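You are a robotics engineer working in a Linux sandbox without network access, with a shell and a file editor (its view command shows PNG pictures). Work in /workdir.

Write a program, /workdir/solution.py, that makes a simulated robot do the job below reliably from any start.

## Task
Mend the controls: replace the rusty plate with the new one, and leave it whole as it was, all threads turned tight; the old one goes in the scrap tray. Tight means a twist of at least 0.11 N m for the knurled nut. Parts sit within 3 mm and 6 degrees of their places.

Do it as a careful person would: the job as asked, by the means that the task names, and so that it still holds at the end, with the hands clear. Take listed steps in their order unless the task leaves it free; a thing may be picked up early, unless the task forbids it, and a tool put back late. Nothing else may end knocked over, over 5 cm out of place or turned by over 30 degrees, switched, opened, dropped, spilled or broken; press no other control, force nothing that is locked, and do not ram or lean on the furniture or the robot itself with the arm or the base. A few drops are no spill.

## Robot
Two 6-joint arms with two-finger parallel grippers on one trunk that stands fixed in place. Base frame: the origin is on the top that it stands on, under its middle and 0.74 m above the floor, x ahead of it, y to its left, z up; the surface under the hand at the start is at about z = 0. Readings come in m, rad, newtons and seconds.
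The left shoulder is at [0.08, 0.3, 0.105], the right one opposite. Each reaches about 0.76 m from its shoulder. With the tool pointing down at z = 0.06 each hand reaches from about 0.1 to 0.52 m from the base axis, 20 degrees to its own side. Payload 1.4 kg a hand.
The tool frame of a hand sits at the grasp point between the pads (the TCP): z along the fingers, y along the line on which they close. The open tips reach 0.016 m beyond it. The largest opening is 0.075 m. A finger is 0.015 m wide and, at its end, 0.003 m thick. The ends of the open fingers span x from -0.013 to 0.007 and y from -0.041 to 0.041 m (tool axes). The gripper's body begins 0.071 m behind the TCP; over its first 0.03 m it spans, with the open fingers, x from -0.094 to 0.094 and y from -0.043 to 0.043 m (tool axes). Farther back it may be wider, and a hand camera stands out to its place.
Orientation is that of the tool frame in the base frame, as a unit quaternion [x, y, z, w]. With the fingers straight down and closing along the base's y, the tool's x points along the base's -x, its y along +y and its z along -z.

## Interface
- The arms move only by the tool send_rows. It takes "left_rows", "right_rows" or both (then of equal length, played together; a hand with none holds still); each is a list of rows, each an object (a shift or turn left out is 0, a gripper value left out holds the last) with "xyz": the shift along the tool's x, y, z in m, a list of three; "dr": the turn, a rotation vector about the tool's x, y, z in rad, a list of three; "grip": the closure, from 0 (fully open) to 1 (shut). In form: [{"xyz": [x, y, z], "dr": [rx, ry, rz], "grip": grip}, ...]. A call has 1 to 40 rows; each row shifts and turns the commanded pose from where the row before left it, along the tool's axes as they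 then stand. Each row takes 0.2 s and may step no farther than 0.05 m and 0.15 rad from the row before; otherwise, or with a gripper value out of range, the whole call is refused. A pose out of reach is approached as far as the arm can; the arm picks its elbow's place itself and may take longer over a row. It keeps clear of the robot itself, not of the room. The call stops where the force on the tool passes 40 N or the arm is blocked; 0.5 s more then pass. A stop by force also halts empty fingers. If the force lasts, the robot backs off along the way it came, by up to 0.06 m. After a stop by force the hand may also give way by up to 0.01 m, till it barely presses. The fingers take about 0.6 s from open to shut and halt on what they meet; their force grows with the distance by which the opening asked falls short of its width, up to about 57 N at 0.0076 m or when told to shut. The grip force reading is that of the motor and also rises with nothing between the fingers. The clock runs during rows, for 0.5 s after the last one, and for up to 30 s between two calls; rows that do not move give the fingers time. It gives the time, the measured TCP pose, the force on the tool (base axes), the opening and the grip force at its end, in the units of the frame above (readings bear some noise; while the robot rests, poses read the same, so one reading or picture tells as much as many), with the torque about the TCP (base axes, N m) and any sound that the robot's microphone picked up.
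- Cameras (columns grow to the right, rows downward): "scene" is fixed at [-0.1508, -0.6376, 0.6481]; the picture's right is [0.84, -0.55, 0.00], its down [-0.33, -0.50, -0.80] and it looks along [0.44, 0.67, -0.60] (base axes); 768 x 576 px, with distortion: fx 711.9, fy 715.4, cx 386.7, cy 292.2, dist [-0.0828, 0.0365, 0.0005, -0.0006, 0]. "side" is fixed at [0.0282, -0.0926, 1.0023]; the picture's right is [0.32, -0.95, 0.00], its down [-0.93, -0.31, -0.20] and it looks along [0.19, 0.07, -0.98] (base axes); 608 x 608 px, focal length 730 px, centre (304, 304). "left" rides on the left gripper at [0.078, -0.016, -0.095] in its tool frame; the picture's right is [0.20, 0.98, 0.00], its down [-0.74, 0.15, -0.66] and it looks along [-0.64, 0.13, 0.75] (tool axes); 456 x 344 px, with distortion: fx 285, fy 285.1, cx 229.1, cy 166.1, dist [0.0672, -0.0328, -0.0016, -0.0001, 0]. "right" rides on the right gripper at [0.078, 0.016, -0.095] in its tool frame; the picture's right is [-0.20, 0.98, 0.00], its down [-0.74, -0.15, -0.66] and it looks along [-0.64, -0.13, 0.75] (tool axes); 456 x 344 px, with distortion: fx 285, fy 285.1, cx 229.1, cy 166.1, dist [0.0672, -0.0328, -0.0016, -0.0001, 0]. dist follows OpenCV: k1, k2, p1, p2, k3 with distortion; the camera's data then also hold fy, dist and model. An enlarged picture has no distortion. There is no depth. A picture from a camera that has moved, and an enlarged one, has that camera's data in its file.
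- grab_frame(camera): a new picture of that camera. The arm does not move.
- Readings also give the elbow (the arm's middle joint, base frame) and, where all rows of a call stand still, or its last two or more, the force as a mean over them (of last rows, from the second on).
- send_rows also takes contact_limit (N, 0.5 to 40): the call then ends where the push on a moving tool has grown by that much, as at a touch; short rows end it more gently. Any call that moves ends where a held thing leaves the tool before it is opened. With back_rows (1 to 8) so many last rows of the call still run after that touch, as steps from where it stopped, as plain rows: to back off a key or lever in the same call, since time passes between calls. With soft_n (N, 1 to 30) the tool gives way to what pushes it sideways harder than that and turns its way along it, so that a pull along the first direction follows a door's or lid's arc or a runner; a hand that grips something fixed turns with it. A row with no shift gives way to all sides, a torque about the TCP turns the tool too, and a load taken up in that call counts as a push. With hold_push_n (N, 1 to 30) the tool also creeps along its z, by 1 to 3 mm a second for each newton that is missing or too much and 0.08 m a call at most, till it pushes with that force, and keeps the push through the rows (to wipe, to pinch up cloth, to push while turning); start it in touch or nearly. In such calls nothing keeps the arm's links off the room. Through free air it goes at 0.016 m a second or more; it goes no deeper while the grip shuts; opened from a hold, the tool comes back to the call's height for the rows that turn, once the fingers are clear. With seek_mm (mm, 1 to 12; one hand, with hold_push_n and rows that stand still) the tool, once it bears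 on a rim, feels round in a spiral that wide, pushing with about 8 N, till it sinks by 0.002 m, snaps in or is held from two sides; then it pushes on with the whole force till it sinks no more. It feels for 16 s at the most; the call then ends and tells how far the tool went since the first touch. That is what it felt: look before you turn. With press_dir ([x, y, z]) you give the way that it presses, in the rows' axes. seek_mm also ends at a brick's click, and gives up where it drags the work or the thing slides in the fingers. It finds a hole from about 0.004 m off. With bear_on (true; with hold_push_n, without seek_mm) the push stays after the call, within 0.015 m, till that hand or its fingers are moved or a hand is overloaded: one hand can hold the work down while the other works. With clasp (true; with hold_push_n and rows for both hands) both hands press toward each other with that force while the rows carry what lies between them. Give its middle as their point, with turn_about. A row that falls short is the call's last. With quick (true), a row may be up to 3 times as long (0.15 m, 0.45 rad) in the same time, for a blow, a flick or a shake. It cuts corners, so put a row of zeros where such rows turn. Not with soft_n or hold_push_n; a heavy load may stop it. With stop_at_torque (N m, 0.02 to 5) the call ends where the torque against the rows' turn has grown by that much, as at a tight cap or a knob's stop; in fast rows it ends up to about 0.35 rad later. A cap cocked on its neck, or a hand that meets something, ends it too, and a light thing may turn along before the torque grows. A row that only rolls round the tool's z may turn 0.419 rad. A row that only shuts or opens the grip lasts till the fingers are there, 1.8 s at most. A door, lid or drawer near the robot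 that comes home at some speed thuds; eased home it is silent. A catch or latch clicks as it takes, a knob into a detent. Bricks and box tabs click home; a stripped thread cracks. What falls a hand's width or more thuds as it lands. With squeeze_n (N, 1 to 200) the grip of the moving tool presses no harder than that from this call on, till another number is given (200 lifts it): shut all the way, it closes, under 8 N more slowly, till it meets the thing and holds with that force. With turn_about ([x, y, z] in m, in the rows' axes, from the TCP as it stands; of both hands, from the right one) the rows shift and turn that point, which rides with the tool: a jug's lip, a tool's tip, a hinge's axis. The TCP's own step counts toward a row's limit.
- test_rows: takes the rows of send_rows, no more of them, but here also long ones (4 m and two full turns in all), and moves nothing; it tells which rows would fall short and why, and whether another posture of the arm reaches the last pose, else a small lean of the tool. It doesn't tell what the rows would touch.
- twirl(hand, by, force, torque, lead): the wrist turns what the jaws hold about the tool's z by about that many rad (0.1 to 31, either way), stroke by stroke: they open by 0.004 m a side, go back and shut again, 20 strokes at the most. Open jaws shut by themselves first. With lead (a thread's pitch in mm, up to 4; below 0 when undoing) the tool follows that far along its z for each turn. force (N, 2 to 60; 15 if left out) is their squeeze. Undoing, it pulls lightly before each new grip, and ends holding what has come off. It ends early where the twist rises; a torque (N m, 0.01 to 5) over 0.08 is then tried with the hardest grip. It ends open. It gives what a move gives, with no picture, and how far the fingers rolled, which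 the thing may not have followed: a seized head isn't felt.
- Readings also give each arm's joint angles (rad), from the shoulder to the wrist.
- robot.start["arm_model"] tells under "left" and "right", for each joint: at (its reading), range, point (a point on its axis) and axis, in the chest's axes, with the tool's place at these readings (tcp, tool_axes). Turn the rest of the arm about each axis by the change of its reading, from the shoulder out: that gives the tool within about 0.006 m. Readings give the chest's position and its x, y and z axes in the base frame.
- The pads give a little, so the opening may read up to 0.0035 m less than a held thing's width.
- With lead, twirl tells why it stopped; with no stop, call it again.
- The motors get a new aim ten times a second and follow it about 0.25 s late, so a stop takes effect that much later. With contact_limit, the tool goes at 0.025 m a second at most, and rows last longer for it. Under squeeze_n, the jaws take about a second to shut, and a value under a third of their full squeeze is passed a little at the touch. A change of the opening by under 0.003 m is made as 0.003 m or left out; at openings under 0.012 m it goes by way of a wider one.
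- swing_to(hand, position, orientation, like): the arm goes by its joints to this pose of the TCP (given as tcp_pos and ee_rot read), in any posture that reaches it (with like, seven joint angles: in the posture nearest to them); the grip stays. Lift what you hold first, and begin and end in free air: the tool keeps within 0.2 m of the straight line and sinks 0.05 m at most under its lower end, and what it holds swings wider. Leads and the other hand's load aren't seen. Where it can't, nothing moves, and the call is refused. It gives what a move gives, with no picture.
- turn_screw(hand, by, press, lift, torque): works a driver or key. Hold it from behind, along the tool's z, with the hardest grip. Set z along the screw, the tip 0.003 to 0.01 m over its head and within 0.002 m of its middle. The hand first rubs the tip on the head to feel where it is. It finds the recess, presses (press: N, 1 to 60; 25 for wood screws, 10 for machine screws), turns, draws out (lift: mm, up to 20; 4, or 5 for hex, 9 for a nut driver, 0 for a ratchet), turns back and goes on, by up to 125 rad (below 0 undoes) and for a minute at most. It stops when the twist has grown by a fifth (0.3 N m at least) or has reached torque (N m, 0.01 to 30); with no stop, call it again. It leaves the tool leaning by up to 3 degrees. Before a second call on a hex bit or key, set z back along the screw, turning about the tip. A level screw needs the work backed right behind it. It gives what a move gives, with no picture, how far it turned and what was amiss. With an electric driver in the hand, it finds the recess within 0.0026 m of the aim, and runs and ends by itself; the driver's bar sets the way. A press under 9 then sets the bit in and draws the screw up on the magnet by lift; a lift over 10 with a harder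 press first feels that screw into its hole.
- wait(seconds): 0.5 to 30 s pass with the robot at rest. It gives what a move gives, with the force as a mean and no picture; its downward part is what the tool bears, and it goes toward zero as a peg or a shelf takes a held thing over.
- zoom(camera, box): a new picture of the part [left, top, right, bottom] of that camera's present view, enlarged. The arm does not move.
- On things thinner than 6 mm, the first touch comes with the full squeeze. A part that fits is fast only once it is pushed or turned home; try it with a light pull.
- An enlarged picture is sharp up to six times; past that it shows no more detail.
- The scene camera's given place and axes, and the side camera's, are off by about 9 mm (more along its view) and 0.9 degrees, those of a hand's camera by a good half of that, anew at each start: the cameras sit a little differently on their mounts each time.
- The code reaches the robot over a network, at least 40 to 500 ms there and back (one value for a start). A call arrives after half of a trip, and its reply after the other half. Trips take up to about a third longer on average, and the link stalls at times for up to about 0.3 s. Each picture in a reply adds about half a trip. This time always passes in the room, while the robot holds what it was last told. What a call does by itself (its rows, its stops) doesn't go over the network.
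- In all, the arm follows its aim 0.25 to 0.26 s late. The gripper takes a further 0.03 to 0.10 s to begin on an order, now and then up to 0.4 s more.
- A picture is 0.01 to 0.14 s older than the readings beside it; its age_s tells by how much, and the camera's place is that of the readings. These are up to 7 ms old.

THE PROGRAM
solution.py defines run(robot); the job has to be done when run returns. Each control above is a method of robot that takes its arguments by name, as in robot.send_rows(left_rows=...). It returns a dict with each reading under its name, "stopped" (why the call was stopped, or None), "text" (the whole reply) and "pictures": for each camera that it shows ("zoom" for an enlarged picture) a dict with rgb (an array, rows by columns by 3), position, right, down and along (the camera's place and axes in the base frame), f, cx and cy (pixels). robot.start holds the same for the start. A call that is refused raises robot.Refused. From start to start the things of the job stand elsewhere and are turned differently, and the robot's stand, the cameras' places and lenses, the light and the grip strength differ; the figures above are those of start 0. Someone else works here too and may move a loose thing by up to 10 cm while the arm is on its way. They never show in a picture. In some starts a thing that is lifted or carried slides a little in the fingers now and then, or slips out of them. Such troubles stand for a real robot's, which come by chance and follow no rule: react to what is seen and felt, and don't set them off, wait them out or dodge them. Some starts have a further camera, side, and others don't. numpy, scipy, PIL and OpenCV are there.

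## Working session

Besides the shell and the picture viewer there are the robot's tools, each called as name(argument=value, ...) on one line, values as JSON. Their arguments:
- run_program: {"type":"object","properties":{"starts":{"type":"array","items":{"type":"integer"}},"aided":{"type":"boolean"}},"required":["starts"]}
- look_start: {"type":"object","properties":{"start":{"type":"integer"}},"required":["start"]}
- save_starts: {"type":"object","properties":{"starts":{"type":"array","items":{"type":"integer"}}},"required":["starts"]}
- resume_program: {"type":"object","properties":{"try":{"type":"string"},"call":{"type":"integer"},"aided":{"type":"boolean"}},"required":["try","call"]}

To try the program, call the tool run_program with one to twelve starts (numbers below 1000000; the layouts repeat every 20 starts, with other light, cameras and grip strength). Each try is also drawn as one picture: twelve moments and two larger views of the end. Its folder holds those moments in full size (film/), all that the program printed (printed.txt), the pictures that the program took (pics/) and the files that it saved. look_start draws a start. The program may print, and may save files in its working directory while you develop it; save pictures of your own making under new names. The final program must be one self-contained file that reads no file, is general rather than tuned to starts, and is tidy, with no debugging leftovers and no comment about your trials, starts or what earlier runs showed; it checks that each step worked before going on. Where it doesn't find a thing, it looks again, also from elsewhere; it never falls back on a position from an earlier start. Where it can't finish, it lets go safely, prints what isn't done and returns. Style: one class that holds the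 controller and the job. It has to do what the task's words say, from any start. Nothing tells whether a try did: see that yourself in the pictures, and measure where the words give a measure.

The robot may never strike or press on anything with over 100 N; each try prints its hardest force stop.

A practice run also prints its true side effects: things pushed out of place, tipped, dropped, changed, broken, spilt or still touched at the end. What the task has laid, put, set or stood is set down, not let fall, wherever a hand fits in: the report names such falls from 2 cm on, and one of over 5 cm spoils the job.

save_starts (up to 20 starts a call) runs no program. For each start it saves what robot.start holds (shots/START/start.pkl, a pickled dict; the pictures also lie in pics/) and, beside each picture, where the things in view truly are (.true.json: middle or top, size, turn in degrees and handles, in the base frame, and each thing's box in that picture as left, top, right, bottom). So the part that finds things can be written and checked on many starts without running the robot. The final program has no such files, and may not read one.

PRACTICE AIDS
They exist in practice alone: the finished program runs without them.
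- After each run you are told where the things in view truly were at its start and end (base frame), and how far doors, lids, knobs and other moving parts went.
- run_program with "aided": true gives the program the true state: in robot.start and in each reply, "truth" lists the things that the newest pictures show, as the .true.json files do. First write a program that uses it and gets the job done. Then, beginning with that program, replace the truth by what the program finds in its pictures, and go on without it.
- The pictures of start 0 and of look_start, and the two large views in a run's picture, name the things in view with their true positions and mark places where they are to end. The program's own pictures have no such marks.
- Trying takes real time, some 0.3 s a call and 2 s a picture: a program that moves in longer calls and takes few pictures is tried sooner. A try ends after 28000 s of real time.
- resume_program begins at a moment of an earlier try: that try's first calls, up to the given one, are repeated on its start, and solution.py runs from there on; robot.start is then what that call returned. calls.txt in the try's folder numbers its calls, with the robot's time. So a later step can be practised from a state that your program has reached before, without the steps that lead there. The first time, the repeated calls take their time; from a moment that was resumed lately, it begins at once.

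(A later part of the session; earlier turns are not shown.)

run_program(starts=[0,2,5,6,7,9,11,13,15,16,17,18], aided=true)

```text
start 0: the program ran to its end; ended at 594 s after 284 calls; force stops 0; side effects: none; picture: runs/026_start0/film.png
truly, at the start (base frame, m): new plate middle [0.272, 0.197, 0.02], turned -127.0 degrees; knurled nut middle [0.232, 0.028, 0.047], turned -90.0 degrees; dome knob middle [0.232, 0.028, 0.062], turned -90.0 degrees; knurled nut middle [0.232, -0.02, 0.047], turned -90.0 degrees; dome knob middle [0.232, -0.02, 0.062], turned -90.0 degrees; knurled nut middle [0.232, -0.068, 0.047], turned -90.0 degrees; dome knob middle [0.232, -0.068, 0.062], turned -90.0 degrees; rusty plate middle [0.232, -0.02, 0.043], turned -90.0 degrees; scrap tray top [0.274, -0.266, 0.004], turned -75.0 degrees; scrap tray middle [0.274, -0.266, 0.014], turned -75.0 degrees; control parts board middle [0.233, 0.225, 0.01], turned -127.0 degrees; control leaflet middle [0.535, -0.07, 0.133], turned -85.0 degrees; yellow patch lead middle [0.353, -0.566, 0.003]; control jig middle [0.232, -0.02, 0.032], turned -90.0 degrees
truly, at the end (base frame, m): new plate middle [0.272, 0.093, 0.014], turned -69.0 degrees; knurled nut middle [0.152, 0.021, 0.003], turned 38.0 degrees; dome knob middle [0.408, 0.033, 0.01], turned -90.0 degrees; knurled nut middle [0.142, -0.018, 0.003], turned 38.0 degrees; dome knob middle [0.37, -0.022, 0.009], turned -99.0 degrees; knurled nut middle [0.156, -0.069, 0.003], turned 38.0 degrees; dome knob middle [0.324, -0.038, 0.009], turned 32.0 degrees; rusty plate middle [0.256, -0.212, 0.02], turned -92.0 degrees; scrap tray top [0.274, -0.266, 0.004], turned -75.0 degrees; control jig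 middle [0.232, -0.02, 0.032], turned -90.0 degrees; scrap tray middle [0.274, -0.266, 0.014], turned -75.0 degrees; control parts board middle [0.233, 0.225, 0.01], turned -127.0 degrees; blue patch lead middle [0.271, -0.566, 0.003]; red patch lead middle [0.189, -0.567, 0.003]; yellow patch lead middle [0.353, -0.566, 0.003]; control leaflet middle [0.535, -0.07, 0.133], turned -85.0 degrees
truly, parts that move: shipping box right back ear turns from 90 (shut) to 0 (open) degrees: 0 at the start, 0 to 0 on the way, 0 at the end; shipping box right lid wing turns from 90 (shut) to 0 (open) degrees: 0 at the start, 0 to 0 on the way, 0 at the end; shipping box right side turns from 90 (shut) to 0 (open) degrees: 0 at the start, 0 to 0 on the way, 0 at the end
DROP knob call 42 from [29. 48. 69.] to [176.  53.  10.] yaw -90.0 tilt 90
DROP knob call 64 from [68.  0. 69.] to [138.  -2.   9.] yaw -99.0 tilt 0
DROP knob call 84 from [ 78. -48.  29.] to [ 92. -18.   9.] yaw 32.0 tilt 180
DROP nut call 132 from [-78. -48.  55.] to [-76. -49.   3.] yaw 38.0 tilt 0
DROP nut call 180 from [-78.   0.  56.] to [-90.   2.   3.] yaw 38.0 tilt 0
DROP nut call 227 from [-78.  48.  37.] to [-80.  41.   3.] yaw 38.0 tilt 0
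DROP rusty plate call 247 from [  24. -193.   71.] to [  24. -192.   20.] yaw -92.0 tilt 11
DROP new plate call 284 from [ 20. 115.  73.] to [ 40. 113.  14.] yaw -69.0 tilt 3

start 2: the program ran to its end; ended at 575 s after 287 calls; force stops 0; side effects: none; picture: runs/026_start2/film.png
truly, at the start (base frame, m): new plate middle [0.291, 0.33, 0.02], turned -102.0 degrees; knurled nut middle [0.282, 0.128, 0.047], turned -90.0 degrees; dome knob middle [0.282, 0.128, 0.062], turned -90.0 degrees; knurled nut middle [0.282, 0.08, 0.047], turned -90.0 degrees; dome knob middle [0.282, 0.08, 0.062], turned -90.0 degrees; knurled nut middle [0.282, 0.032, 0.047], turned -90.0 degrees; dome knob middle [0.282, 0.032, 0.062], turned -90.0 degrees; rusty plate middle [0.282, 0.08, 0.043], turned -90.0 degrees; scrap tray top [0.297, -0.166, 0.004], turned -91.0 degrees; control parts board middle [0.244, 0.34, 0.01], turned -102.0 degrees; scrap tray middle [0.297, -0.166, 0.014], turned -91.0 degrees; yellow patch lead middle [0.403, -0.466, 0.003]; blue patch lead middle [0.321, -0.466, 0.003]; control jig middle [0.282, 0.08, 0.032], turned -90.0 degrees; control leaflet middle [0.584, 0.077, 0.133], turned -91.0 degrees
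truly, at the end (base frame, m): new plate middle [0.287, 0.335, 0.015], turned 175.0 degrees; knurled nut middle [0.204, 0.131, 0.003], turned 11.0 degrees; dome knob middle [0.359, 0.128, 0.009], turned -81.0 degrees; knurled nut middle [0.288, -0.083, 0.029], turned -93.0 degrees; dome knob middle [0.394, 0.079, 0.009], turned -87.0 degrees; knurled nut middle [0.206, 0.03, 0.003], turned 8.0 degrees; dome knob middle [0.372, 0.04, 0.01], turned -51.0 degrees; rusty plate middle [0.276, -0.092, 0.022], turned -89.0 degrees; scrap tray top [0.297, -0.166, 0.004], turned -91.0 degrees; control jig middle [0.279, 0.079, 0.032], turned -89.0 degrees; red patch lead middle [0.239, -0.467, 0.003]; blue patch lead middle [0.321, -0.466, 0.003]; red plug middle [0.219, -0.55, 0.006], turned 90.0 degrees; red plug middle [0.259, -0.55, 0.006], turned 86.0 degrees; scrap tray middle [0.297, -0.166, 0.014], turned -91.0 degrees; blue plug middle [0.301, -0.55, 0.006], turned 125.0 degrees
DROP knob call 42 from [78. 48. 34.] to [77. 48.  9.] yaw -81.0 tilt 0
DROP knob call 66 from [37.  0. 69.] to [112.  -1.   9.] yaw -87.0 tilt 0
DROP knob call 88 from [ 78. -48.  66.] to [ 90. -40.  10.] yaw -51.0 tilt 90
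DROP nut call 134 from [-78.  48.  64.] to [-78.  51.   3.] yaw 11.0 tilt 0
DROP nut call 183 from [-15.   0.  69.] to [-16.   3.  47.] yaw 25.0 tilt 0
DROP nut call 231 from [-78. -48.  40.] to [-16.   4.  47.] yaw 25.0 tilt 0
DROP nut call 231 from [-78. -48.  40.] to [-76. -50.   3.] yaw 8.0 tilt 0
DROP rusty plate call 262 from [  -9. -179.   71.] to [  -6. -172.   22.] yaw -89.0 tilt 13
DROP new plate call 287 from [ 1. 42. 73.] to [  5. 255.  15.] yaw 175.0 tilt 17

start 5: the program ran to its end; ended at 613 s after 319 calls; force stops 0; side effects: none; picture: runs/026_start5/film.png
truly, at the start (base frame, m): new plate middle [0.337, 0.251, 0.02], turned -108.0 degrees; knurled nut middle [0.282, 0.078, 0.047], turned -90.0 degrees; dome knob middle [0.282, 0.078, 0.062], turned -90.0 degrees; knurled nut middle [0.282, 0.03, 0.047], turned -90.0 degrees; dome knob middle [0.282, 0.03, 0.062], turned -90.0 degrees; knurled nut middle [0.282, -0.018, 0.047], turned -90.0 degrees; dome knob middle [0.282, -0.018, 0.062], turned -90.0 degrees; rusty plate middle [0.282, 0.03, 0.043], turned -90.0 degrees; scrap tray top [0.255, -0.243, 0.004], turned -75.0 degrees; control parts board middle [0.291, 0.265, 0.01], turned -108.0 degrees; scrap tray middle [0.255, -0.243, 0.014], turned -75.0 degrees; yellow patch lead middle [0.403, -0.516, 0.003]; blue patch lead middle [0.321, -0.516, 0.003]; red patch lead middle [0.239, -0.517, 0.003]; control jig middle [0.282, 0.03, 0.032], turned -90.0 degrees; control leaflet middle [0.565, 0.017, 0.133], turned -95.0 degrees
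truly, at the end (base frame, m): new plate middle [0.304, 0.125, 0.025], turned -57.0 degrees; knurled nut middle [0.203, 0.085, 0.003], turned 20.0 degrees; dome knob middle [0.393, 0.071, 0.009], turned -29.0 degrees; knurled nut middle [0.176, 0.033, 0.003], turned 13.0 degrees; dome knob middle [0.438, 0.064, 0.01], turned -69.0 degrees; knurled nut middle [0.207, -0.027, 0.003], turned -121.0 degrees; dome knob middle [0.396, -0.017, 0.009], turned -93.0 degrees; rusty plate middle [0.22, -0.04, 0.011], turned -72.0 degrees; scrap tray top [0.255, -0.243, 0.004], turned -75.0 degrees; control jig middle [0.282, 0.03, 0.032], turned -90.0 degrees; scrap tray middle [0.255, -0.243, 0.014], turned -75.0 degrees; red patch lead middle [0.239, -0.517, 0.003]; blue patch lead middle [0.321, -0.516, 0.003]; control parts board middle [0.291, 0.265, 0.01], turned -108.0 degrees; yellow patch lead middle [0.403, -0.516, 0.003]; red plug middle [0.259, -0.6, 0.006], turned 86.0 degrees
truly, parts that move: shipping box right back ear turns from 90 (shut) to 0 (open) degrees: 0 at the start, 0 to 0 on the way, 0 at the end
DROP knob call 44 from [32. 48. 69.] to [111.  41.   9.] yaw -29.0 tilt 0
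DROP knob call 67 from [13. -0. 69.] to [156.  34.  10.] yaw -69.0 tilt 90
DROP knob call 97 from [ 19. -48.  69.] to [114. -47.   9.] yaw -93.0 tilt 0
DROP nut call 169 from [-78. -48.  38.] to [ 1.  0. 47.] yaw -90.0 tilt 0
DROP nut call 169 from [-78. -48.  38.] to [-74. -57.   3.] yaw -121.0 tilt 0
DROP nut call 223 from [-49.  -0.  69.] to [-96.  -1.   3.] yaw 17.0 tilt 0
DROP nut call 271 from [-45.  48.  69.] to [-79.  55.   3.] yaw 20.0 tilt 0
DROP rusty plate call 292 from [ -1. -54.  71.] to [-62. -70.  11.] yaw -72.0 tilt 10
DROP new plate call 319 from [18. 79. 73.] to [22. 95. 25.] yaw -57.0 tilt 12

start 6: the program ran to its end; ended at 476 s after 278 calls; force stops 0; side effects: none; picture: runs/026_start6/film.png
truly, at the start (base frame, m): new plate middle [0.249, 0.334, 0.02], turned -91.0 degrees; dome knob middle [0.232, 0.128, 0.062], turned -90.0 degrees; dome knob middle [0.232, 0.08, 0.062], turned -90.0 degrees; dome knob middle [0.232, 0.032, 0.062], turned -90.0 degrees; rusty plate middle [0.232, 0.08, 0.043], turned -90.0 degrees; scrap tray top [0.183, -0.208, 0.004], turned -95.0 degrees; control parts board middle [0.201, 0.335, 0.01], turned -91.0 degrees; yellow patch lead middle [0.353, -0.466, 0.003]; blue patch lead middle [0.271, -0.466, 0.003]; control jig middle [0.232, 0.08, 0.032], turned -90.0 degrees; scrap tray middle [0.183, -0.208, 0.014], turned -95.0 degrees; yellow plug middle [0.373, -0.55, 0.006], turned 65.0 degrees; yellow plug middle [0.333, -0.55, 0.006], turned 96.0 degrees; red patch lead middle [0.189, -0.467, 0.003]; blue plug middle [0.291, -0.55, 0.006], turned 87.0 degrees; blue plug middle [0.251, -0.55, 0.006], turned 125.0 degrees
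truly, at the end (base frame, m): new plate middle [0.255, 0.382, 0.01], turned 180.0 degrees; knurled nut middle [0.153, 0.128, 0.003], turned 10.0 degrees; dome knob middle [0.308, 0.125, 0.009], turned -90.0 degrees; knurled nut middle [0.175, 0.086, 0.003], turned 12.0 degrees; dome knob middle [0.302, 0.058, 0.009], turned -80.0 degrees; knurled nut middle [0.202, 0.034, 0.03], turned 22.0 degrees; dome knob middle [0.301, 0.022, 0.009], turned -71.0 degrees; rusty plate middle [0.211, -0.097, 0.028], turned -90.0 degrees; scrap tray top [0.183, -0.208, 0.004], turned -95.0 degrees; blue patch lead middle [0.271, -0.466, 0.003]; control parts board middle [0.201, 0.335, 0.01], turned -91.0 degrees; yellow patch lead middle [0.353, -0.466, 0.003]; control jig middle [0.23, 0.079, 0.032], turned -89.0 degrees; blue plug middle [0.251, -0.55, 0.006], turned 125.0 degrees; blue plug middle [0.291, -0.55, 0.006], turned 87.0 degrees; yellow plug middle [0.333, -0.55, 0.006], turned 96.0 degrees
DROP knob call 41 from [78. 48. 32.] to [76. 45.  9.] yaw -90.0 tilt 0
DROP knob call 64 from [78.  0. 68.] to [ 70. -25.   9.] yaw -82.0 tilt 0
DROP knob call 85 from [ 73. -48.  69.] to [ 70. -22.   9.] yaw -80.0 tilt 0
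DROP knob call 85 from [ 73. -48.  69.] to [ 69. -58.   9.] yaw -71.0 tilt 0
DROP nut call 131 from [-78.  48.  31.] to [-79.  48.   3.] yaw 10.0 tilt 0
DROP nut call 175 from [-59.   0.  69.] to [-57.   6.   3.] yaw 12.0 tilt 0
DROP nut call 223 from [-30. -48.  69.] to [-29. -45.  30.] yaw 21.0 tilt 0
DROP rusty plate call 253 from [ -17. -183.   71.] to [ -21. -177.   28.] yaw -90.0 tilt 10
DROP new plate call 278 from [ 11. 226.  73.] to [ 23. 302.  10.] yaw 180.0 tilt 0

start 7: the program ran to its end; ended at 520 s after 292 calls; force stops 0; side effects: none; picture: runs/026_start7/film.png
truly, at the start (base frame, m): new plate middle [0.306, 0.212, 0.02], turned -72.0 degrees; knurled nut middle [0.282, -0.022, 0.047], turned -90.0 degrees; dome knob middle [0.282, -0.022, 0.062], turned -90.0 degrees; knurled nut middle [0.282, -0.07, 0.047], turned -90.0 degrees; dome knob middle [0.282, -0.07, 0.062], turned -90.0 degrees; knurled nut middle [0.282, -0.118, 0.047], turned -90.0 degrees; dome knob middle [0.282, -0.118, 0.062], turned -90.0 degrees; rusty plate middle [0.282, -0.07, 0.043], turned -90.0 degrees; scrap tray top [0.281, -0.309, 0.004], turned -104.0 degrees; scrap tray middle [0.281, -0.309, 0.014], turned -104.0 degrees; control parts board middle [0.26, 0.197, 0.01], turned -72.0 degrees; control jig middle [0.282, -0.07, 0.032], turned -90.0 degrees; control leaflet middle [0.586, -0.031, 0.133], turned -103.0 degrees; yellow patch lead middle [0.403, -0.616, 0.003]; blue patch lead middle [0.321, -0.616, 0.003]; carton middle [0.117, 0.56, 0.011], turned 0.0 degrees
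truly, at the end (base frame, m): new plate middle [0.34, -0.027, 0.008], turned -90.0 degrees; knurled nut middle [0.205, -0.022, 0.003], turned 33.0 degrees; dome knob middle [0.37, -0.02, 0.009], turned -111.0 degrees; knurled nut middle [0.17, -0.071, 0.003], turned 24.0 degrees; dome knob middle [0.477, 0.089, 0.01], turned 55.0 degrees; knurled nut middle [0.212, -0.119, 0.003], turned 37.0 degrees; dome knob middle [0.343, -0.121, 0.009], turned -123.0 degrees; rusty plate middle [0.263, -0.146, 0.028], turned -54.0 degrees; scrap tray top [0.281, -0.309, 0.004], turned -104.0 degrees; control jig middle [0.282, -0.07, 0.032], turned -90.0 degrees; scrap tray middle [0.281, -0.309, 0.014], turned -104.0 degrees; red patch lead middle [0.239, -0.617, 0.003]; blue patch lead middle [0.321, -0.616, 0.003]; control parts board middle [0.26, 0.197, 0.01], turned -72.0 degrees; control leaflet middle [0.586, -0.031, 0.133], turned -103.0 degrees; yellow patch lead middle [0.403, -0.616, 0.003]
truly, parts that move: shipping box right back ear turns from 90 (shut) to 0 (open) degrees: 0 at the start, 0 to 0 on the way, 0 at the end; shipping box right side turns from 90 (shut) to 0 (open) degrees: 0 at the start, 0 to 0 on the way, 0 at the end; shipping box right front ear turns from 90 (shut) to 0 (open) degrees: -0 at the start, -0 to -0 on the way, -0 at the end; shipping box right lid wing turns from 90 (shut) to 0 (open) degrees: 0 at the start, 0 to 0 on the way, 0 at the end
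DROP knob call 44 from [ 56. -48.  69.] to [ 61. -51.   9.] yaw -123.0 tilt 0
DROP knob call 67 from [ 5.  0. 69.] to [195. 159.  10.] yaw 55.0 tilt 90
DROP knob call 87 from [76. 48. 69.] to [76. 49.  9.] yaw -98.0 tilt 0
DROP nut call 129 from [-30. -48.  69.] to [-31. -49.  30.] yaw 25.0 tilt 0
DROP nut call 181 from [-25.   0.  69.] to [-112.   -1.    3.] yaw 24.0 tilt 0
DROP nut call 232 from [-78.  48.  60.] to [-77.  48.   3.] yaw 33.0 tilt 0
DROP rusty plate call 256 from [-11. -76.  71.] to [-19. -76.  28.] yaw -54.0 tilt 2
DROP new plate call 292 from [ 4. 44. 73.] to [58. 43.  8.] yaw -90.0 tilt 154

start 9: the program ran to its end; ended at 545 s after 280 calls; force stops 0; side effects: none; picture: runs/026_start9/film.png
truly, at the start (base frame, m): new plate middle [0.335, 0.293, 0.02], turned -103.0 degrees; knurled nut middle [0.282, 0.078, 0.047], turned -90.0 degrees; dome knob middle [0.282, 0.078, 0.062], turned -90.0 degrees; knurled nut middle [0.282, 0.03, 0.047], turned -90.0 degrees; dome knob middle [0.282, 0.03, 0.062], turned -90.0 degrees; knurled nut middle [0.282, -0.018, 0.047], turned -90.0 degrees; dome knob middle [0.282, -0.018, 0.062], turned -90.0 degrees; rusty plate middle [0.282, 0.03, 0.043], turned -90.0 degrees; scrap tray top [0.253, -0.263, 0.004], turned -88.0 degrees; control parts board middle [0.288, 0.303, 0.01], turned -103.0 degrees; scrap tray middle [0.253, -0.263, 0.014], turned -88.0 degrees; yellow patch lead middle [0.403, -0.516, 0.003]; blue patch lead middle [0.321, -0.516, 0.003]; control leaflet middle [0.556, 0.062, 0.133], turned -97.0 degrees; red patch lead middle [0.239, -0.517, 0.003]; control jig middle [0.282, 0.03, 0.032], turned -90.0 degrees
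truly, at the end (base frame, m): new plate middle [0.33, 0.291, 0.02], turned -90.0 degrees; knurled nut middle [0.223, 0.08, 0.003], turned 23.0 degrees; dome knob middle [0.36, 0.077, 0.009], turned -82.0 degrees; knurled nut middle [0.207, 0.032, 0.008], turned 90.0 degrees; dome knob middle [0.344, 0.094, 0.009], turned -146.0 degrees; knurled nut middle [0.21, -0.014, 0.003], turned 32.0 degrees; dome knob middle [0.342, -0.019, 0.01], turned -90.0 degrees; rusty plate middle [0.327, -0.153, 0.001], turned -70.0 degrees; scrap tray top [0.253, -0.263, 0.004], turned -88.0 degrees; control parts board middle [0.288, 0.303, 0.01], turned -103.0 degrees; scrap tray middle [0.253, -0.263, 0.014], turned -88.0 degrees; red patch lead middle [0.239, -0.517, 0.003]; blue patch lead middle [0.321, -0.516, 0.003]; control jig middle [0.282, 0.03, 0.032], turned -90.0 degrees; yellow patch lead middle [0.403, -0.516, 0.003]; red plug middle [0.259, -0.6, 0.006], turned 86.0 degrees
truly, parts that move: shipping box right back ear turns from 90 (shut) to 0 (open) degrees: 0 at the start, 0 to 0 on the way, 0 at the end
DROP knob call 41 from [78. 48. 51.] to [78. 47.  9.] yaw -82.0 tilt 0
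DROP knob call 64 from [78.  0. 43.] to [62. 64.  9.] yaw -146.0 tilt 0
DROP knob call 92 from [ 47. -48.  69.] to [ 60. -49.  10.] yaw -90.0 tilt 90
DROP nut call 140 from [-78. -48.  60.] to [-72. -44.   3.] yaw 32.0 tilt 0
DROP nut call 184 from [-48.  -0.  69.] to [-75.   2.   8.] yaw 90.0 tilt 90
DROP nut call 228 from [-18.  48.  69.] to [-59.  50.   3.] yaw 23.0 tilt 0
DROP rusty plate call 253 from [  18. -190.   71.] to [  45. -183.    1.] yaw -70.0 tilt 0
DROP new plate call 280 from [ 46. 264.  50.] to [ 48. 261.  20.] yaw -90.0 tilt 0

start 11: the program ran to its end; ended at 569 s after 306 calls; force stops 0; side effects: none; picture: runs/026_start11/film.png
truly, at the start (base frame, m): new plate middle [0.297, 0.24, 0.02], turned -91.0 degrees; knurled nut middle [0.282, 0.078, 0.047], turned -90.0 degrees; dome knob middle [0.282, 0.078, 0.062], turned -90.0 degrees; knurled nut middle [0.282, 0.03, 0.047], turned -90.0 degrees; dome knob middle [0.282, 0.03, 0.062], turned -90.0 degrees; knurled nut middle [0.282, -0.018, 0.047], turned -90.0 degrees; dome knob middle [0.282, -0.018, 0.062], turned -90.0 degrees; rusty plate middle [0.282, 0.03, 0.043], turned -90.0 degrees; scrap tray middle [0.325, -0.196, 0.014], turned -87.0 degrees; control parts board middle [0.249, 0.241, 0.01], turned -91.0 degrees; yellow patch lead middle [0.403, -0.516, 0.003]; control leaflet middle [0.532, 0.083, 0.133], turned -101.0 degrees; control jig middle [0.282, 0.03, 0.032], turned -90.0 degrees; carton middle [0.247, 0.66, 0.009], turned 0.0 degrees
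truly, at the end (base frame, m): new plate middle [0.283, 0.059, 0.064], turned -90.0 degrees; knurled nut middle [0.206, 0.082, 0.003], turned 10.0 degrees; dome knob middle [0.396, 0.065, 0.01], turned -104.0 degrees; knurled nut middle [0.208, 0.029, 0.003], turned 16.0 degrees; dome knob middle [0.393, 0.006, 0.01], turned -150.0 degrees; knurled nut middle [0.227, -0.016, 0.003], turned 29.0 degrees; dome knob middle [0.378, -0.038, 0.01], turned -162.0 degrees; rusty plate middle [0.245, -0.179, 0.001], turned -91.0 degrees; scrap tray top [0.325, -0.196, 0.004], turned -87.0 degrees; control jig middle [0.282, 0.03, 0.032], turned -90.0 degrees; red patch lead middle [0.239, -0.517, 0.003]; blue patch lead middle [0.321, -0.516, 0.003]; scrap tray middle [0.325, -0.196, 0.014], turned -87.0 degrees; yellow patch lead middle [0.403, -0.516, 0.003]; blue plug middle [0.301, -0.6, 0.006], turned 125.0 degrees; control leaflet middle [0.532, 0.083, 0.133], turned -101.0 degrees
truly, parts that move: shipping box right back ear turns from 90 (shut) to 0 (open) degrees: 0 at the start, 0 to 0 on the way, 0 at the end
DROP knob call 45 from [55. 48. 69.] to [114.  35.  10.] yaw -104.0 tilt 90
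DROP knob call 66 from [78.  0. 49.] to [111. -24.  10.] yaw -150.0 tilt 141
DROP knob call 97 from [ 78. -48.  39.] to [ 96. -68.  10.] yaw -162.0 tilt 141
DROP nut call 147 from [-61. -48.  69.] to [-55. -46.   3.] yaw 29.0 tilt 0
DROP nut call 203 from [-64.   0.  69.] to [-74.  -1.   3.] yaw 16.0 tilt 0
DROP nut call 251 from [-78.  48.  37.] to [-76.  52.   3.] yaw 10.0 tilt 0
DROP rusty plate call 276 from [  -6. -210.   71.] to [ -37. -209.    1.] yaw -91.0 tilt 180
DROP new plate call 306 from [ 1. 28. 73.] to [ 1. 29. 64.] yaw -90.0 tilt 0

start 13: the program ran to its end; ended at 486 s after 273 calls; force stops 0; side effects: cp plate is still touched; picture: runs/026_start13/film.png
truly, at the start (base frame, m): new plate middle [0.306, 0.331, 0.02], turned -82.0 degrees; knurled nut middle [0.282, 0.128, 0.047], turned -90.0 degrees; dome knob middle [0.282, 0.128, 0.062], turned -90.0 degrees; knurled nut middle [0.282, 0.08, 0.047], turned -90.0 degrees; dome knob middle [0.282, 0.08, 0.062], turned -90.0 degrees; knurled nut middle [0.282, 0.032, 0.047], turned -90.0 degrees; dome knob middle [0.282, 0.032, 0.062], turned -90.0 degrees; rusty plate middle [0.282, 0.08, 0.043], turned -90.0 degrees; scrap tray top [0.267, -0.17, 0.004], turned -115.0 degrees; control parts board middle [0.259, 0.325, 0.01], turned -82.0 degrees; yellow patch lead middle [0.403, -0.466, 0.003]; scrap tray middle [0.267, -0.17, 0.014], turned -115.0 degrees; blue patch lead middle [0.321, -0.466, 0.003]; red patch lead middle [0.239, -0.467, 0.003]; control jig middle [0.282, 0.08, 0.032], turned -90.0 degrees; yellow plug middle [0.383, -0.55, 0.006], turned 96.0 degrees
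truly, at the end (base frame, m): new plate middle [0.316, 0.157, 0.054], turned 163.0 degrees; knurled nut middle [0.243, 0.12, 0.022], turned -102.0 degrees; dome knob middle [0.438, 0.092, 0.009], turned 149.0 degrees; knurled nut middle [0.215, 0.056, 0.003], turned 6.0 degrees; dome knob middle [0.352, 0.073, 0.01], turned -118.0 degrees; knurled nut middle [0.226, 0.02, 0.003], turned 25.0 degrees; dome knob middle [0.359, 0.032, 0.009], turned -82.0 degrees; rusty plate middle [0.187, 0.071, 0.001], turned -89.0 degrees; scrap tray top [0.267, -0.17, 0.004], turned -115.0 degrees; control jig middle [0.282, 0.078, 0.032], turned -91.0 degrees; red patch lead middle [0.239, -0.467, 0.003]; control parts board middle [0.259, 0.325, 0.01], turned -82.0 degrees; blue patch lead middle [0.321, -0.466, 0.003]; scrap tray middle [0.267, -0.17, 0.014], turned -115.0 degrees; red plug middle [0.259, -0.55, 0.006], turned 86.0 degrees; yellow patch lead middle [0.403, -0.466, 0.003]
DROP knob call 41 from [40. 48. 69.] to [156.  12.   9.] yaw 149.0 tilt 90
DROP knob call 62 from [ 8. -0. 69.] to [70. -7. 10.] yaw -118.0 tilt 90
DROP knob call 84 from [ 78. -48.  66.] to [ 77. -48.   9.] yaw -82.0 tilt 0
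DROP nut call 128 from [-27.  48.  69.] to [-28.  47.  30.] yaw 17.0 tilt 0
DROP nut call 175 from [-78.   0.  46.] to [-70. -21.   3.] yaw 19.0 tilt 180
DROP nut call 224 from [-15. -48.  69.] to [-14. -48.  47.] yaw 28.0 tilt 0
DROP rusty plate call 257 from [-0. -7. 71.] to [-95.  -9.   1.] yaw -89.0 tilt 0
crashed

start 15: the program ran to its end; ended at 504 s after 294 calls; force stops 0; side effects: none; picture: runs/026_start15/film.png
truly, at the start (base frame, m): new plate middle [0.285, 0.289, 0.02], turned -95.0 degrees; knurled nut middle [0.232, 0.078, 0.047], turned -90.0 degrees; dome knob middle [0.232, 0.078, 0.062], turned -90.0 degrees; knurled nut middle [0.232, 0.03, 0.047], turned -90.0 degrees; dome knob middle [0.232, 0.03, 0.062], turned -90.0 degrees; knurled nut middle [0.232, -0.018, 0.047], turned -90.0 degrees; dome knob middle [0.232, -0.018, 0.062], turned -90.0 degrees; rusty plate middle [0.232, 0.03, 0.043], turned -90.0 degrees; scrap tray top [0.211, -0.206, 0.004], turned -104.0 degrees; control parts board middle [0.237, 0.293, 0.01], turned -95.0 degrees; scrap tray middle [0.211, -0.206, 0.014], turned -104.0 degrees; yellow patch lead middle [0.353, -0.516, 0.003]; blue patch lead middle [0.271, -0.516, 0.003]; control leaflet middle [0.515, 0.008, 0.133], turned -92.0 degrees; red patch lead middle [0.189, -0.517, 0.003]; control jig middle [0.232, 0.03, 0.032], turned -90.0 degrees
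truly, at the end (base frame, m): new plate middle [0.281, 0.293, 0.01], turned 180.0 degrees; knurled nut middle [0.178, 0.037, 0.008], turned 162.0 degrees; dome knob middle [0.318, 0.077, 0.009], turned -80.0 degrees; knurled nut middle [0.131, 0.031, 0.003], turned 16.0 degrees; dome knob middle [0.32, 0.027, 0.01], turned -90.0 degrees; knurled nut middle [0.224, -0.181, 0.016], turned -5.0 degrees; dome knob middle [0.309, -0.018, 0.009], turned -100.0 degrees; rusty plate middle [0.235, -0.132, 0.023], turned -108.0 degrees; scrap tray top [0.211, -0.206, 0.004], turned -104.0 degrees; control jig middle [0.231, 0.03, 0.032], turned -90.0 degrees; blue patch lead middle [0.271, -0.516, 0.003]; red patch lead middle [0.189, -0.517, 0.003]; scrap tray middle [0.211, -0.206, 0.014], turned -104.0 degrees; yellow patch lead middle [0.353, -0.516, 0.003]; control parts board middle [0.238, 0.293, 0.01], turned -95.0 degrees; blue plug middle [0.291, -0.6, 0.006], turned 87.0 degrees
truly, parts that move: shipping box right lid wing turns from 90 (shut) to 0 (open) degrees: 0 at the start, 0 to 0 on the way, 0 at the end
DROP knob call 44 from [78. 48. 24.] to [86. 47.  9.] yaw -80.0 tilt 0
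DROP knob call 68 from [37. -0. 69.] to [88. -3. 10.] yaw -90.0 tilt 90
DROP knob call 98 from [ 78. -48.  64.] to [ 77. -48.   9.] yaw -100.0 tilt 0
DROP nut call 148 from [ -5. -48.  69.] to [ -2. -48.  60.] yaw 25.0 tilt 46
DROP nut call 197 from [-52.   0.  69.] to [-101.    1.    3.] yaw 16.0 tilt 0
DROP nut call 197 from [-52.   0.  69.] to [  0. -48.  52.] yaw 21.0 tilt 0
DROP nut call 248 from [-64.  48.  69.] to [-54.   7.   8.] yaw 162.0 tilt 90
DROP rusty plate call 269 from [ -23. -148.   71.] to [   3. -162.   23.] yaw -108.0 tilt 13
DROP new plate call 294 from [ 21. 126.  73.] to [ 49. 263.  10.] yaw 180.0 tilt 0

start 16: the program ran to its end; ended at 489 s after 285 calls; force stops 0; side effects: none; picture: runs/026_start16/film.png
truly, at the start (base frame, m): new plate middle [0.321, 0.289, 0.02], turned -85.0 degrees; knurled nut middle [0.282, 0.078, 0.047], turned -90.0 degrees; dome knob middle [0.282, 0.078, 0.062], turned -90.0 degrees; knurled nut middle [0.282, 0.03, 0.047], turned -90.0 degrees; dome knob middle [0.282, 0.03, 0.062], turned -90.0 degrees; knurled nut middle [0.282, -0.018, 0.047], turned -90.0 degrees; dome knob middle [0.282, -0.018, 0.062], turned -90.0 degrees; rusty plate middle [0.282, 0.03, 0.043], turned -90.0 degrees; scrap tray top [0.24, -0.236, 0.004], turned -97.0 degrees; control parts board middle [0.273, 0.285, 0.01], turned -85.0 degrees; scrap tray middle [0.24, -0.236, 0.014], turned -97.0 degrees; yellow patch lead middle [0.403, -0.516, 0.003]; blue patch lead middle [0.321, -0.516, 0.003]; red patch lead middle [0.239, -0.517, 0.003]; control jig middle [0.282, 0.03, 0.032], turned -90.0 degrees; control leaflet middle [0.552, -0.025, 0.133], turned -93.0 degrees
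truly, at the end (base frame, m): new plate middle [0.281, 0.039, 0.064], turned -90.0 degrees; knurled nut middle [0.186, 0.082, 0.003], turned 145.0 degrees; dome knob middle [0.373, 0.056, 0.009], turned 164.0 degrees; knurled nut middle [0.238, 0.031, 0.017], turned 18.0 degrees; dome knob middle [0.432, 0.023, 0.01], turned 0.0 degrees; knurled nut middle [0.207, -0.007, 0.003], turned 35.0 degrees; dome knob middle [0.36, -0.018, 0.009], turned -99.0 degrees; rusty plate middle [0.3, -0.117, 0.029], turned -89.0 degrees; scrap tray top [0.24, -0.236, 0.004], turned -97.0 degrees; control jig middle [0.282, 0.03, 0.032], turned -90.0 degrees; scrap tray middle [0.24, -0.236, 0.014], turned -97.0 degrees; red patch lead middle [0.239, -0.517, 0.003]; blue patch lead middle [0.321, -0.516, 0.003]; yellow patch lead middle [0.403, -0.516, 0.003]; red plug middle [0.259, -0.6, 0.006], turned 86.0 degrees; blue plug middle [0.301, -0.6, 0.006], turned 125.0 degrees
truly, parts that move: shipping box right side turns from 90 (shut) to 0 (open) degrees: 0 at the start, 0 to 0 on the way, 0 at the end
DROP knob call 42 from [37. 48. 69.] to [88. 24.  9.] yaw 161.0 tilt 0
DROP knob call 64 from [12.  0. 69.] to [91. 26.  9.] yaw 164.0 tilt 0
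DROP knob call 64 from [12.  0. 69.] to [150.  -7.  10.] yaw 0.0 tilt 90
DROP knob call 93 from [ 78. -48.  21.] to [ 78. -48.   9.] yaw -99.0 tilt 0
DROP nut call 140 from [-78. -48.  56.] to [-75. -37.   3.] yaw 35.0 tilt 0
DROP nut call 189 from [-44.   0.  69.] to [-44.   1.  17.] yaw 18.0 tilt 0
DROP nut call 239 from [-78.  48.  62.] to [-96.  52.   3.] yaw 145.0 tilt 180
DROP rusty plate call 260 from [  19. -148.   71.] to [  18. -147.   29.] yaw -89.0 tilt 1
DROP new plate call 285 from [ 1.  8. 73.] to [-1.  9. 64.] yaw -90.0 tilt 0

start 17: the program ran to its end; ended at 536 s after 292 calls; force stops 0; side effects: none; picture: runs/026_start17/film.png
truly, at the start (base frame, m): new plate middle [0.309, 0.317, 0.02], turned -76.0 degrees; knurled nut middle [0.282, 0.128, 0.047], turned -90.0 degrees; dome knob middle [0.282, 0.128, 0.062], turned -90.0 degrees; dome knob middle [0.282, 0.08, 0.062], turned -90.0 degrees; knurled nut middle [0.282, 0.032, 0.047], turned -90.0 degrees; dome knob middle [0.282, 0.032, 0.062], turned -90.0 degrees; rusty plate middle [0.282, 0.08, 0.043], turned -90.0 degrees; scrap tray top [0.316, -0.206, 0.004], turned -103.0 degrees; scrap tray middle [0.316, -0.206, 0.014], turned -103.0 degrees; control parts board middle [0.263, 0.305, 0.01], turned -76.0 degrees; yellow patch lead middle [0.403, -0.466, 0.003]; blue patch lead middle [0.321, -0.466, 0.003]; control jig middle [0.282, 0.08, 0.032], turned -90.0 degrees; control leaflet middle [0.577, 0.026, 0.133], turned -79.0 degrees
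truly, at the end (base frame, m): new plate middle [0.333, 0.112, 0.011], turned -90.0 degrees; knurled nut middle [0.205, 0.131, 0.003], turned 9.0 degrees; dome knob middle [0.389, 0.101, 0.01], turned 134.0 degrees; knurled nut middle [0.221, 0.081, 0.008], turned 90.0 degrees; dome knob middle [0.433, 0.067, 0.01], turned 26.0 degrees; knurled nut middle [0.206, 0.033, 0.003], turned 14.0 degrees; dome knob middle [0.356, 0.029, 0.009], turned -82.0 degrees; rusty plate middle [0.326, -0.038, 0.008], turned -144.0 degrees; scrap tray top [0.316, -0.206, 0.004], turned -103.0 degrees; control jig middle [0.282, 0.08, 0.032], turned -90.0 degrees; red patch lead middle [0.239, -0.467, 0.003]; blue patch lead middle [0.321, -0.466, 0.003]; scrap tray middle [0.316, -0.206, 0.014], turned -103.0 degrees; yellow patch lead middle [0.403, -0.466, 0.003]; red plug middle [0.259, -0.55, 0.006], turned 86.0 degrees; blue plug middle [0.301, -0.55, 0.006], turned 125.0 degrees
DROP knob call 43 from [78. 48. 30.] to [104.  12.  10.] yaw 162.0 tilt 141
DROP knob call 67 from [78.  0. 25.] to [107.  21.  10.] yaw 134.0 tilt 142
DROP knob call 67 from [78.  0. 25.] to [151. -13.  10.] yaw 26.0 tilt 90
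DROP knob call 88 from [ 78. -48.  60.] to [ 74. -51.   9.] yaw -82.0 tilt 0
DROP nut call 137 from [-78.  48.  20.] to [-77.  51.   3.] yaw 9.0 tilt 0
DROP nut call 185 from [-49.  -0.  69.] to [-61.   1.   8.] yaw 90.0 tilt 90
DROP nut call 233 from [-78. -48.  58.] to [-76. -47.   3.] yaw 14.0 tilt 0
DROP rusty plate call 264 from [  7. -69.  71.] to [  44. -118.    8.] yaw -144.0 tilt 25
DROP new plate call 292 from [ 3. 30. 73.] to [51. 32. 11.] yaw -90.0 tilt 35

start 18: the program ran to its end; ended at 504 s after 308 calls; force stops 0; side effects: none; picture: runs/026_start18/film.png
truly, at the start (base frame, m): new plate middle [0.29, 0.258, 0.02], turned -113.0 degrees; knurled nut middle [0.282, 0.078, 0.047], turned -90.0 degrees; dome knob middle [0.282, 0.078, 0.062], turned -90.0 degrees; knurled nut middle [0.282, 0.03, 0.047], turned -90.0 degrees; dome knob middle [0.282, 0.03, 0.062], turned -90.0 degrees; knurled nut middle [0.282, -0.018, 0.047], turned -90.0 degrees; dome knob middle [0.282, -0.018, 0.062], turned -90.0 degrees; rusty plate middle [0.282, 0.03, 0.043], turned -90.0 degrees; scrap tray top [0.3, -0.26, 0.004], turned -96.0 degrees; scrap tray middle [0.3, -0.26, 0.014], turned -96.0 degrees; control parts board middle [0.246, 0.276, 0.01], turned -113.0 degrees; yellow patch lead middle [0.403, -0.516, 0.003]; blue patch lead middle [0.321, -0.516, 0.003]; red patch lead middle [0.239, -0.517, 0.003]; control jig middle [0.282, 0.03, 0.032], turned -90.0 degrees; control leaflet middle [0.569, 0.024, 0.133], turned -97.0 degrees
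truly, at the end (base frame, m): new plate middle [0.283, 0.258, 0.02], turned -89.0 degrees; knurled nut middle [0.241, 0.075, 0.017], turned 8.0 degrees; dome knob middle [0.406, 0.045, 0.009], turned -82.0 degrees; knurled nut middle [0.193, 0.026, 0.003], turned -12.0 degrees; dome knob middle [0.384, 0.045, 0.01], turned 60.0 degrees; knurled nut middle [0.167, -0.024, 0.003], turned 34.0 degrees; dome knob middle [0.439, 0.077, 0.01], turned 71.0 degrees; rusty plate middle [0.282, 0.024, 0.043], turned -90.0 degrees; scrap tray top [0.3, -0.26, 0.004], turned -96.0 degrees; control parts board middle [0.246, 0.276, 0.01], turned -113.0 degrees; scrap tray middle [0.3, -0.26, 0.014], turned -96.0 degrees; control jig middle [0.282, 0.025, 0.032], turned -90.0 degrees; red patch lead middle [0.239, -0.517, 0.003]; blue patch lead middle [0.321, -0.516, 0.003]; red plug middle [0.219, -0.6, 0.006], turned 90.0 degrees; yellow patch lead middle [0.403, -0.516, 0.003]
truly, parts that move: shipping box right side turns from 90 (shut) to 0 (open) degrees: 0 at the start, 0 to 0 on the way, 0 at the end; shipping box right lid wing turns from 90 (shut) to 0 (open) degrees: 0 at the start, 0 to 0 on the way, 0 at the end; shipping box right back ear turns from 90 (shut) to 0 (open) degrees: 0 at the start, 0 to 0 on the way, 0 at the end
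DROP knob call 44 from [59. 48. 69.] to [124.  14.   9.] yaw -82.0 tilt 0
DROP knob call 66 from [33.  0. 69.] to [31. -2. 36.] yaw -86.0 tilt 0
DROP knob call 100 from [ 78. -48.  56.] to [105.  -5.  10.] yaw 18.0 tilt 141
DROP nut call 159 from [-50. -48.  69.] to [-115.  -54.    3.] yaw 34.0 tilt 0
DROP nut call 217 from [-78.   0.  49.] to [-89.  -4.   3.] yaw -12.0 tilt 0
DROP nut call 268 from [-43.  48.  69.] to [-41.  51.  17.] yaw 8.0 tilt 0
DROP new plate call 308 from [  6. 230.  45.] to [  1. 228.  20.] yaw -89.0 tilt 0
```

```bash
cd /workdir && for s in 2 6 15 13; do echo "=== $s"; awk '/DROP rusty/{f=1} f' runs/026_start$s/log.txt | cut -c1-230 | head -32; done; echo ==== 18; grep -n -A14 "DROP nut call 268" runs/026_start18/log.txt | cut -c1-230
```

```text
=== 2
DROP rusty plate call 262 from [  -9. -179.   71.] to [  -6. -172.   22.] yaw -89.0 tilt 13
   [266] fit new plate cool share 1.00 n 207 sigma [0.17 0.18 0.47] at [  9.7  247.5   19.06]
   [269] fit new plate cool share 0.86 n 177 sigma [0.07 0.23 0.42] at [ 10.44 248.66  20.27]
   [271] fit new plate cool share 0.82 n 210 sigma [0.06 0.14 0.26] at [  9.5  249.16  19.43]
[272] taking L t 549 tcp [ 10.  249.   30.5] lean [-0.3  0.4] yaw -102.4 F [-0.8, 0.0, 0.9] Tz 0.0 w 51.3 0.1
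[273] took L t 551 tcp [  9.7 248.6  30.4] lean [-0.2  0.3] yaw -102.5 F [1.5, 0.1, 1.6] Tz 0.0 w 33.4 29.9
   [275] fit held share 0.78 n 156 sigma [0.1  0.15 0.27] at [  6.72 248.4   39.32]
   grip [ 0.1  -0.37  0.17  0.56 -0.05  0.1 ] [ 0.06  0.1  10.77]
   [276] STOPPED send_rows: stopped in row 14 (left hand): the arm was blocked; the commanded pose is now the measured one
   [276] send_rows says: the left forearm leant on something, up to 15 N | stops so far: 1 | stopped in row 14 (left hand): the arm was blocked; the commanded pose is now the measured one
   [277] send_rows says: the left forearm leant on something, up to 12 N | stops so far: 1
   [278] send_rows says: the left forearm leant on something, up to 13 N | stops so far: 1
   [279] wait says: the left forearm leant on something, up to 10 N | stops so far: 1
   [280] send_rows says: the left forearm leant on something, up to 12 N | stops so far: 1
   [282] send_rows says: stops so far: 1
   [284] send_rows says: stops so far: 1
   [286] send_rows says: stops so far: 1
DROP new plate call 287 from [ 1. 42. 73.] to [  5. 255.  15.] yaw 175.0 tilt 17
=== 6
DROP rusty plate call 253 from [ -17. -183.   71.] to [ -21. -177.   28.] yaw -90.0 tilt 10
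   [257] fit new plate cool share 1.00 n 195 sigma [0.24 0.2  0.58] at [ 14.05 254.59  19.5 ]
   [260] fit new plate cool share 0.86 n 167 sigma [0.08 0.26 0.48] at [ 15.69 254.42  19.96]
   [263] fit new plate cool share 0.82 n 206 sigma [0.06 0.14 0.26] at [ 15.48 255.32  19.34]
[263] taking L t 454 tcp [ 14.7 254.6  29.7] lean [ 0.3 -0.2] yaw -90.6 F [-1.5, -0.8, 0.2] Tz 0.02 w 50.9 0.1
[264] took L t 456 tcp [ 14.7 255.   28.2] lean [-0.1 -0.1] yaw -90.5 F [0.0, -0.7, 0.6] Tz 0.05 w 33.4 32.5
   [266] fit held share 0.73 n 144 sigma [0.11 0.15 0.24] at [ 12.45 255.8   38.65]
   grip [ 0.34  0.57 -0.27  0.06 -0.09  0.15] [0.86 0.34 9.14]
   [267] STOPPED send_rows: stopped in row 16 (left hand): the arm was blocked (forearm on something outside); the commanded pose is now the measured one
   [267] send_rows says: the left forearm leant on something, up to 46 N | hardest press of base, trunk or arm so far: 46 N | stops so far: 1 | stopped in row 16 (left hand): the arm was blocked (forearm on something outside); the
   [268] STOPPED send_rows: stopped in row 1 (left hand): the arm was blocked; the commanded pose is now the measured one
   [268] send_rows says: the left forearm leant on something, up to 21 N | hardest press of base, trunk or arm so far: 46 N | stops so far: 2 | stopped in row 1 (left hand): the arm was blocked; the commanded pose is now the measu
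   [269] send_rows says: hardest press of base, trunk or arm so far: 46 N | stops so far: 2
   [270] wait says: hardest press of base, trunk or arm so far: 46 N | stops so far: 2
   [271] send_rows says: hardest press of base, trunk or arm so far: 46 N | stops so far: 2
   [273] send_rows says: hardest press of base, trunk or arm so far: 46 N | stops so far: 2
   [275] send_rows says: hardest press of base, trunk or arm so far: 46 N | stops so far: 2
   [277] send_rows says: hardest press of base, trunk or arm so far: 46 N | stops so far: 2
DROP new plate call 278 from [ 11. 226.  73.] to [ 23. 302.  10.] yaw 180.0 tilt 0
=== 15
DROP rusty plate call 269 from [ -23. -148.   71.] to [   3. -162.   23.] yaw -108.0 tilt 13
   [273] fit new plate cool share 1.00 n 165 sigma [0.37 0.25 0.69] at [ 48.49 259.98  17.77]
   [276] fit new plate cool share 0.86 n 159 sigma [0.07 0.26 0.46] at [ 49.58 260.27  19.51]
   [278] fit new plate cool share 0.83 n 194 sigma [0.07 0.17 0.34] at [ 49.55 260.68  18.63]
[279] taking L t 483 tcp [ 48.5 260.7  29.4] lean [-0.  -0.2] yaw -94.6 F [0.4, -0.8, -0.2] Tz 0.0 w 51.9 0.0
[280] took L t 485 tcp [ 47.8 260.6  28.6] lean [-0.2 -0. ] yaw -94.3 F [-1.2, 1.0, 0.6] Tz -0.02 w 33.4 29.9
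   [282] fit held share 0.78 n 142 sigma [0.1  0.2  0.33] at [ 43.58 260.44  38.18]
   grip [ 0.14 -1.19 -0.7   0.16  0.    0.08] [-0.95  0.14 10.69]
   [283] STOPPED send_rows: stopped in row 15 (left hand): the arm was blocked (forearm on something outside); the commanded pose is now the measured one
   [283] send_rows says: the left forearm leant on something, up to 18 N | stops so far: 1 | stopped in row 15 (left hand): the arm was blocked (forearm on something outside); the commanded pose is now the measured one
   [284] STOPPED send_rows: stopped in row 1 (left hand): the arm was blocked (forearm on something outside); the commanded pose is now the measured one
   [284] send_rows says: the left forearm leant on something, up to 10 N | stops so far: 2 | stopped in row 1 (left hand): the arm was blocked (forearm on something outside); the commanded pose is now the measured one
   [285] send_rows says: the left forearm leant on something, up to 5 N | stops so far: 2
   [286] wait says: stops so far: 2
   [287] send_rows says: stops so far: 2
   [289] send_rows says: stops so far: 2
   [291] send_rows says: stops so far: 2
   [293] send_rows says: stops so far: 2
DROP new plate call 294 from [ 21. 126.  73.] to [ 49. 263.  10.] yaw 180.0 tilt 0
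=== 13
DROP rusty plate call 257 from [-0. -7. 71.] to [-95.  -9.   1.] yaw -89.0 tilt 0
   [261] fit new plate cool share 0.99 n 195 sigma [0.23 0.25 0.44] at [ 23.74 250.24  19.52]
   [264] fit new plate cool share 0.88 n 182 sigma [0.07 0.22 0.42] at [ 24.68 250.11  18.77]
   [267] fit new plate cool share 0.81 n 206 sigma [0.05 0.14 0.23] at [ 24.47 250.04  18.93]
[267] taking L t 473 tcp [ 24.1 250.1  29.8] lean [ 0.1 -0.2] yaw -82.8 F [1.9, 0.3, 1.5] Tz 0.01 w 52.0 0.1
[268] took L t 474 tcp [ 23.4 249.8  27.8] lean [-0.2 -0.2] yaw -82.9 F [1.3, 0.4, 2.5] Tz 0.01 w 33.4 35.1
   [270] fit held share 0.71 n 144 sigma [0.09 0.13 0.22] at [ 20.47 249.45  39.08]
   grip [-0.02  0.13  0.09  0.09  0.02 -0.38] [ 0.29 -0.02  8.79]
   [271] send_rows says: left hand out of reach, approached as far as the arm can: row 39 (row 39: joint 6 at its end (1 is at the shoulder); short by 0.009 m and 0.07 rad)
   [272] STOPPED send_rows: stopped in row 3 (left hand): the arm was blocked (forearm on something outside); the commanded pose is now the measured one
   [272] send_rows says: the left forearm leant on something, up to 31 N | stops so far: 1 | stopped in row 3 (left hand): the arm was blocked (forearm on something outside); the commanded pose is now the measured one
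Traceback (most recent call last):
  File "/workdir/drops.py", line 53, in run
    drop([p,(p[0],p[1],0.073),m.on_jig(1,0.073)],heading(m.jig))
    ~~~~^^^^^^^^^^^^^^^^^^^^^^^^^^^^^^^^^^^^^^^^^^^^^^^^^^^^^^^^
  File "/workdir/drops.py", line 17, in drop
    m.send([{'xyz':(tw[:3]*rng.uniform(0,1)).tolist(),'grip':1-(m.width()+0.012)/OPEN}]);m.aim[m.hand]=m.reading()
    ~~~~~~^^^^^^^^^^^^^^^^^^^^^^^^^^^^^^^^^^^^^^^^^^^^^^^^^^^^^^^^^^^^^^^^^^^^^^^^^^^^^^
  File "mend", line 543, in send
  File "mend", line 538, in call
  File "/workdir/dev.py", line 20, in g
    s.n+=1;r=f(**k)
             ~^^^^^
Refused: row 1 steps farther than a row can; nothing moved
crashed
==== 18
90:DROP nut call 268 from [-43.  48.  69.] to [-41.  51.  17.] yaw 8.0 tilt 0
91-   [272] fit jig share 0.92 n 139 sigma [0.08 0.23 0.27] at [3.92 1.65 1.2 ]
92-[282] took R t 472 tcp [-4.2  0.6 57. ] lean [-0.3 -0.2] yaw 90.4 F [-2.6, -0.9, 17.4] Tz 0.01 w 25.0 27.2
93-   [286] fit new plate cool share 1.00 n 200 sigma [0.2  0.25 0.47] at [  9.05 229.78  17.12]
94-   [289] fit new plate cool share 0.93 n 189 sigma [0.08 0.21 0.43] at [ 10.22 228.96  19.48]
95-   [291] fit new plate cool share 0.85 n 198 sigma [0.07 0.18 0.3 ] at [  9.5  228.62  19.19]
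96-[293] taking L t 487 tcp [  9.6 228.6  29.7] lean [ 0.1 -0.2] yaw -113.7 F [0.4, 0.8, 0.9] Tz 0.02 w 51.0 0.0
97-[294] took L t 489 tcp [  8.8 227.6  29.2] lean [-0.  0.] yaw -113.9 F [4.0, -0.4, 0.8] Tz -0.04 w 33.5 31.2
98-   [296] fit held share 0.81 n 145 sigma [0.1  0.18 0.29] at [  5.72 229.85  39.78]
99-   grip [ 0.06 -0.35  0.06  0.99 -0.02  0.08] [0.85 0.06 9.99]
100-DROP new plate call 308 from [  6. 230.  45.] to [  1. 228.  20.] yaw -89.0 tilt 0
```

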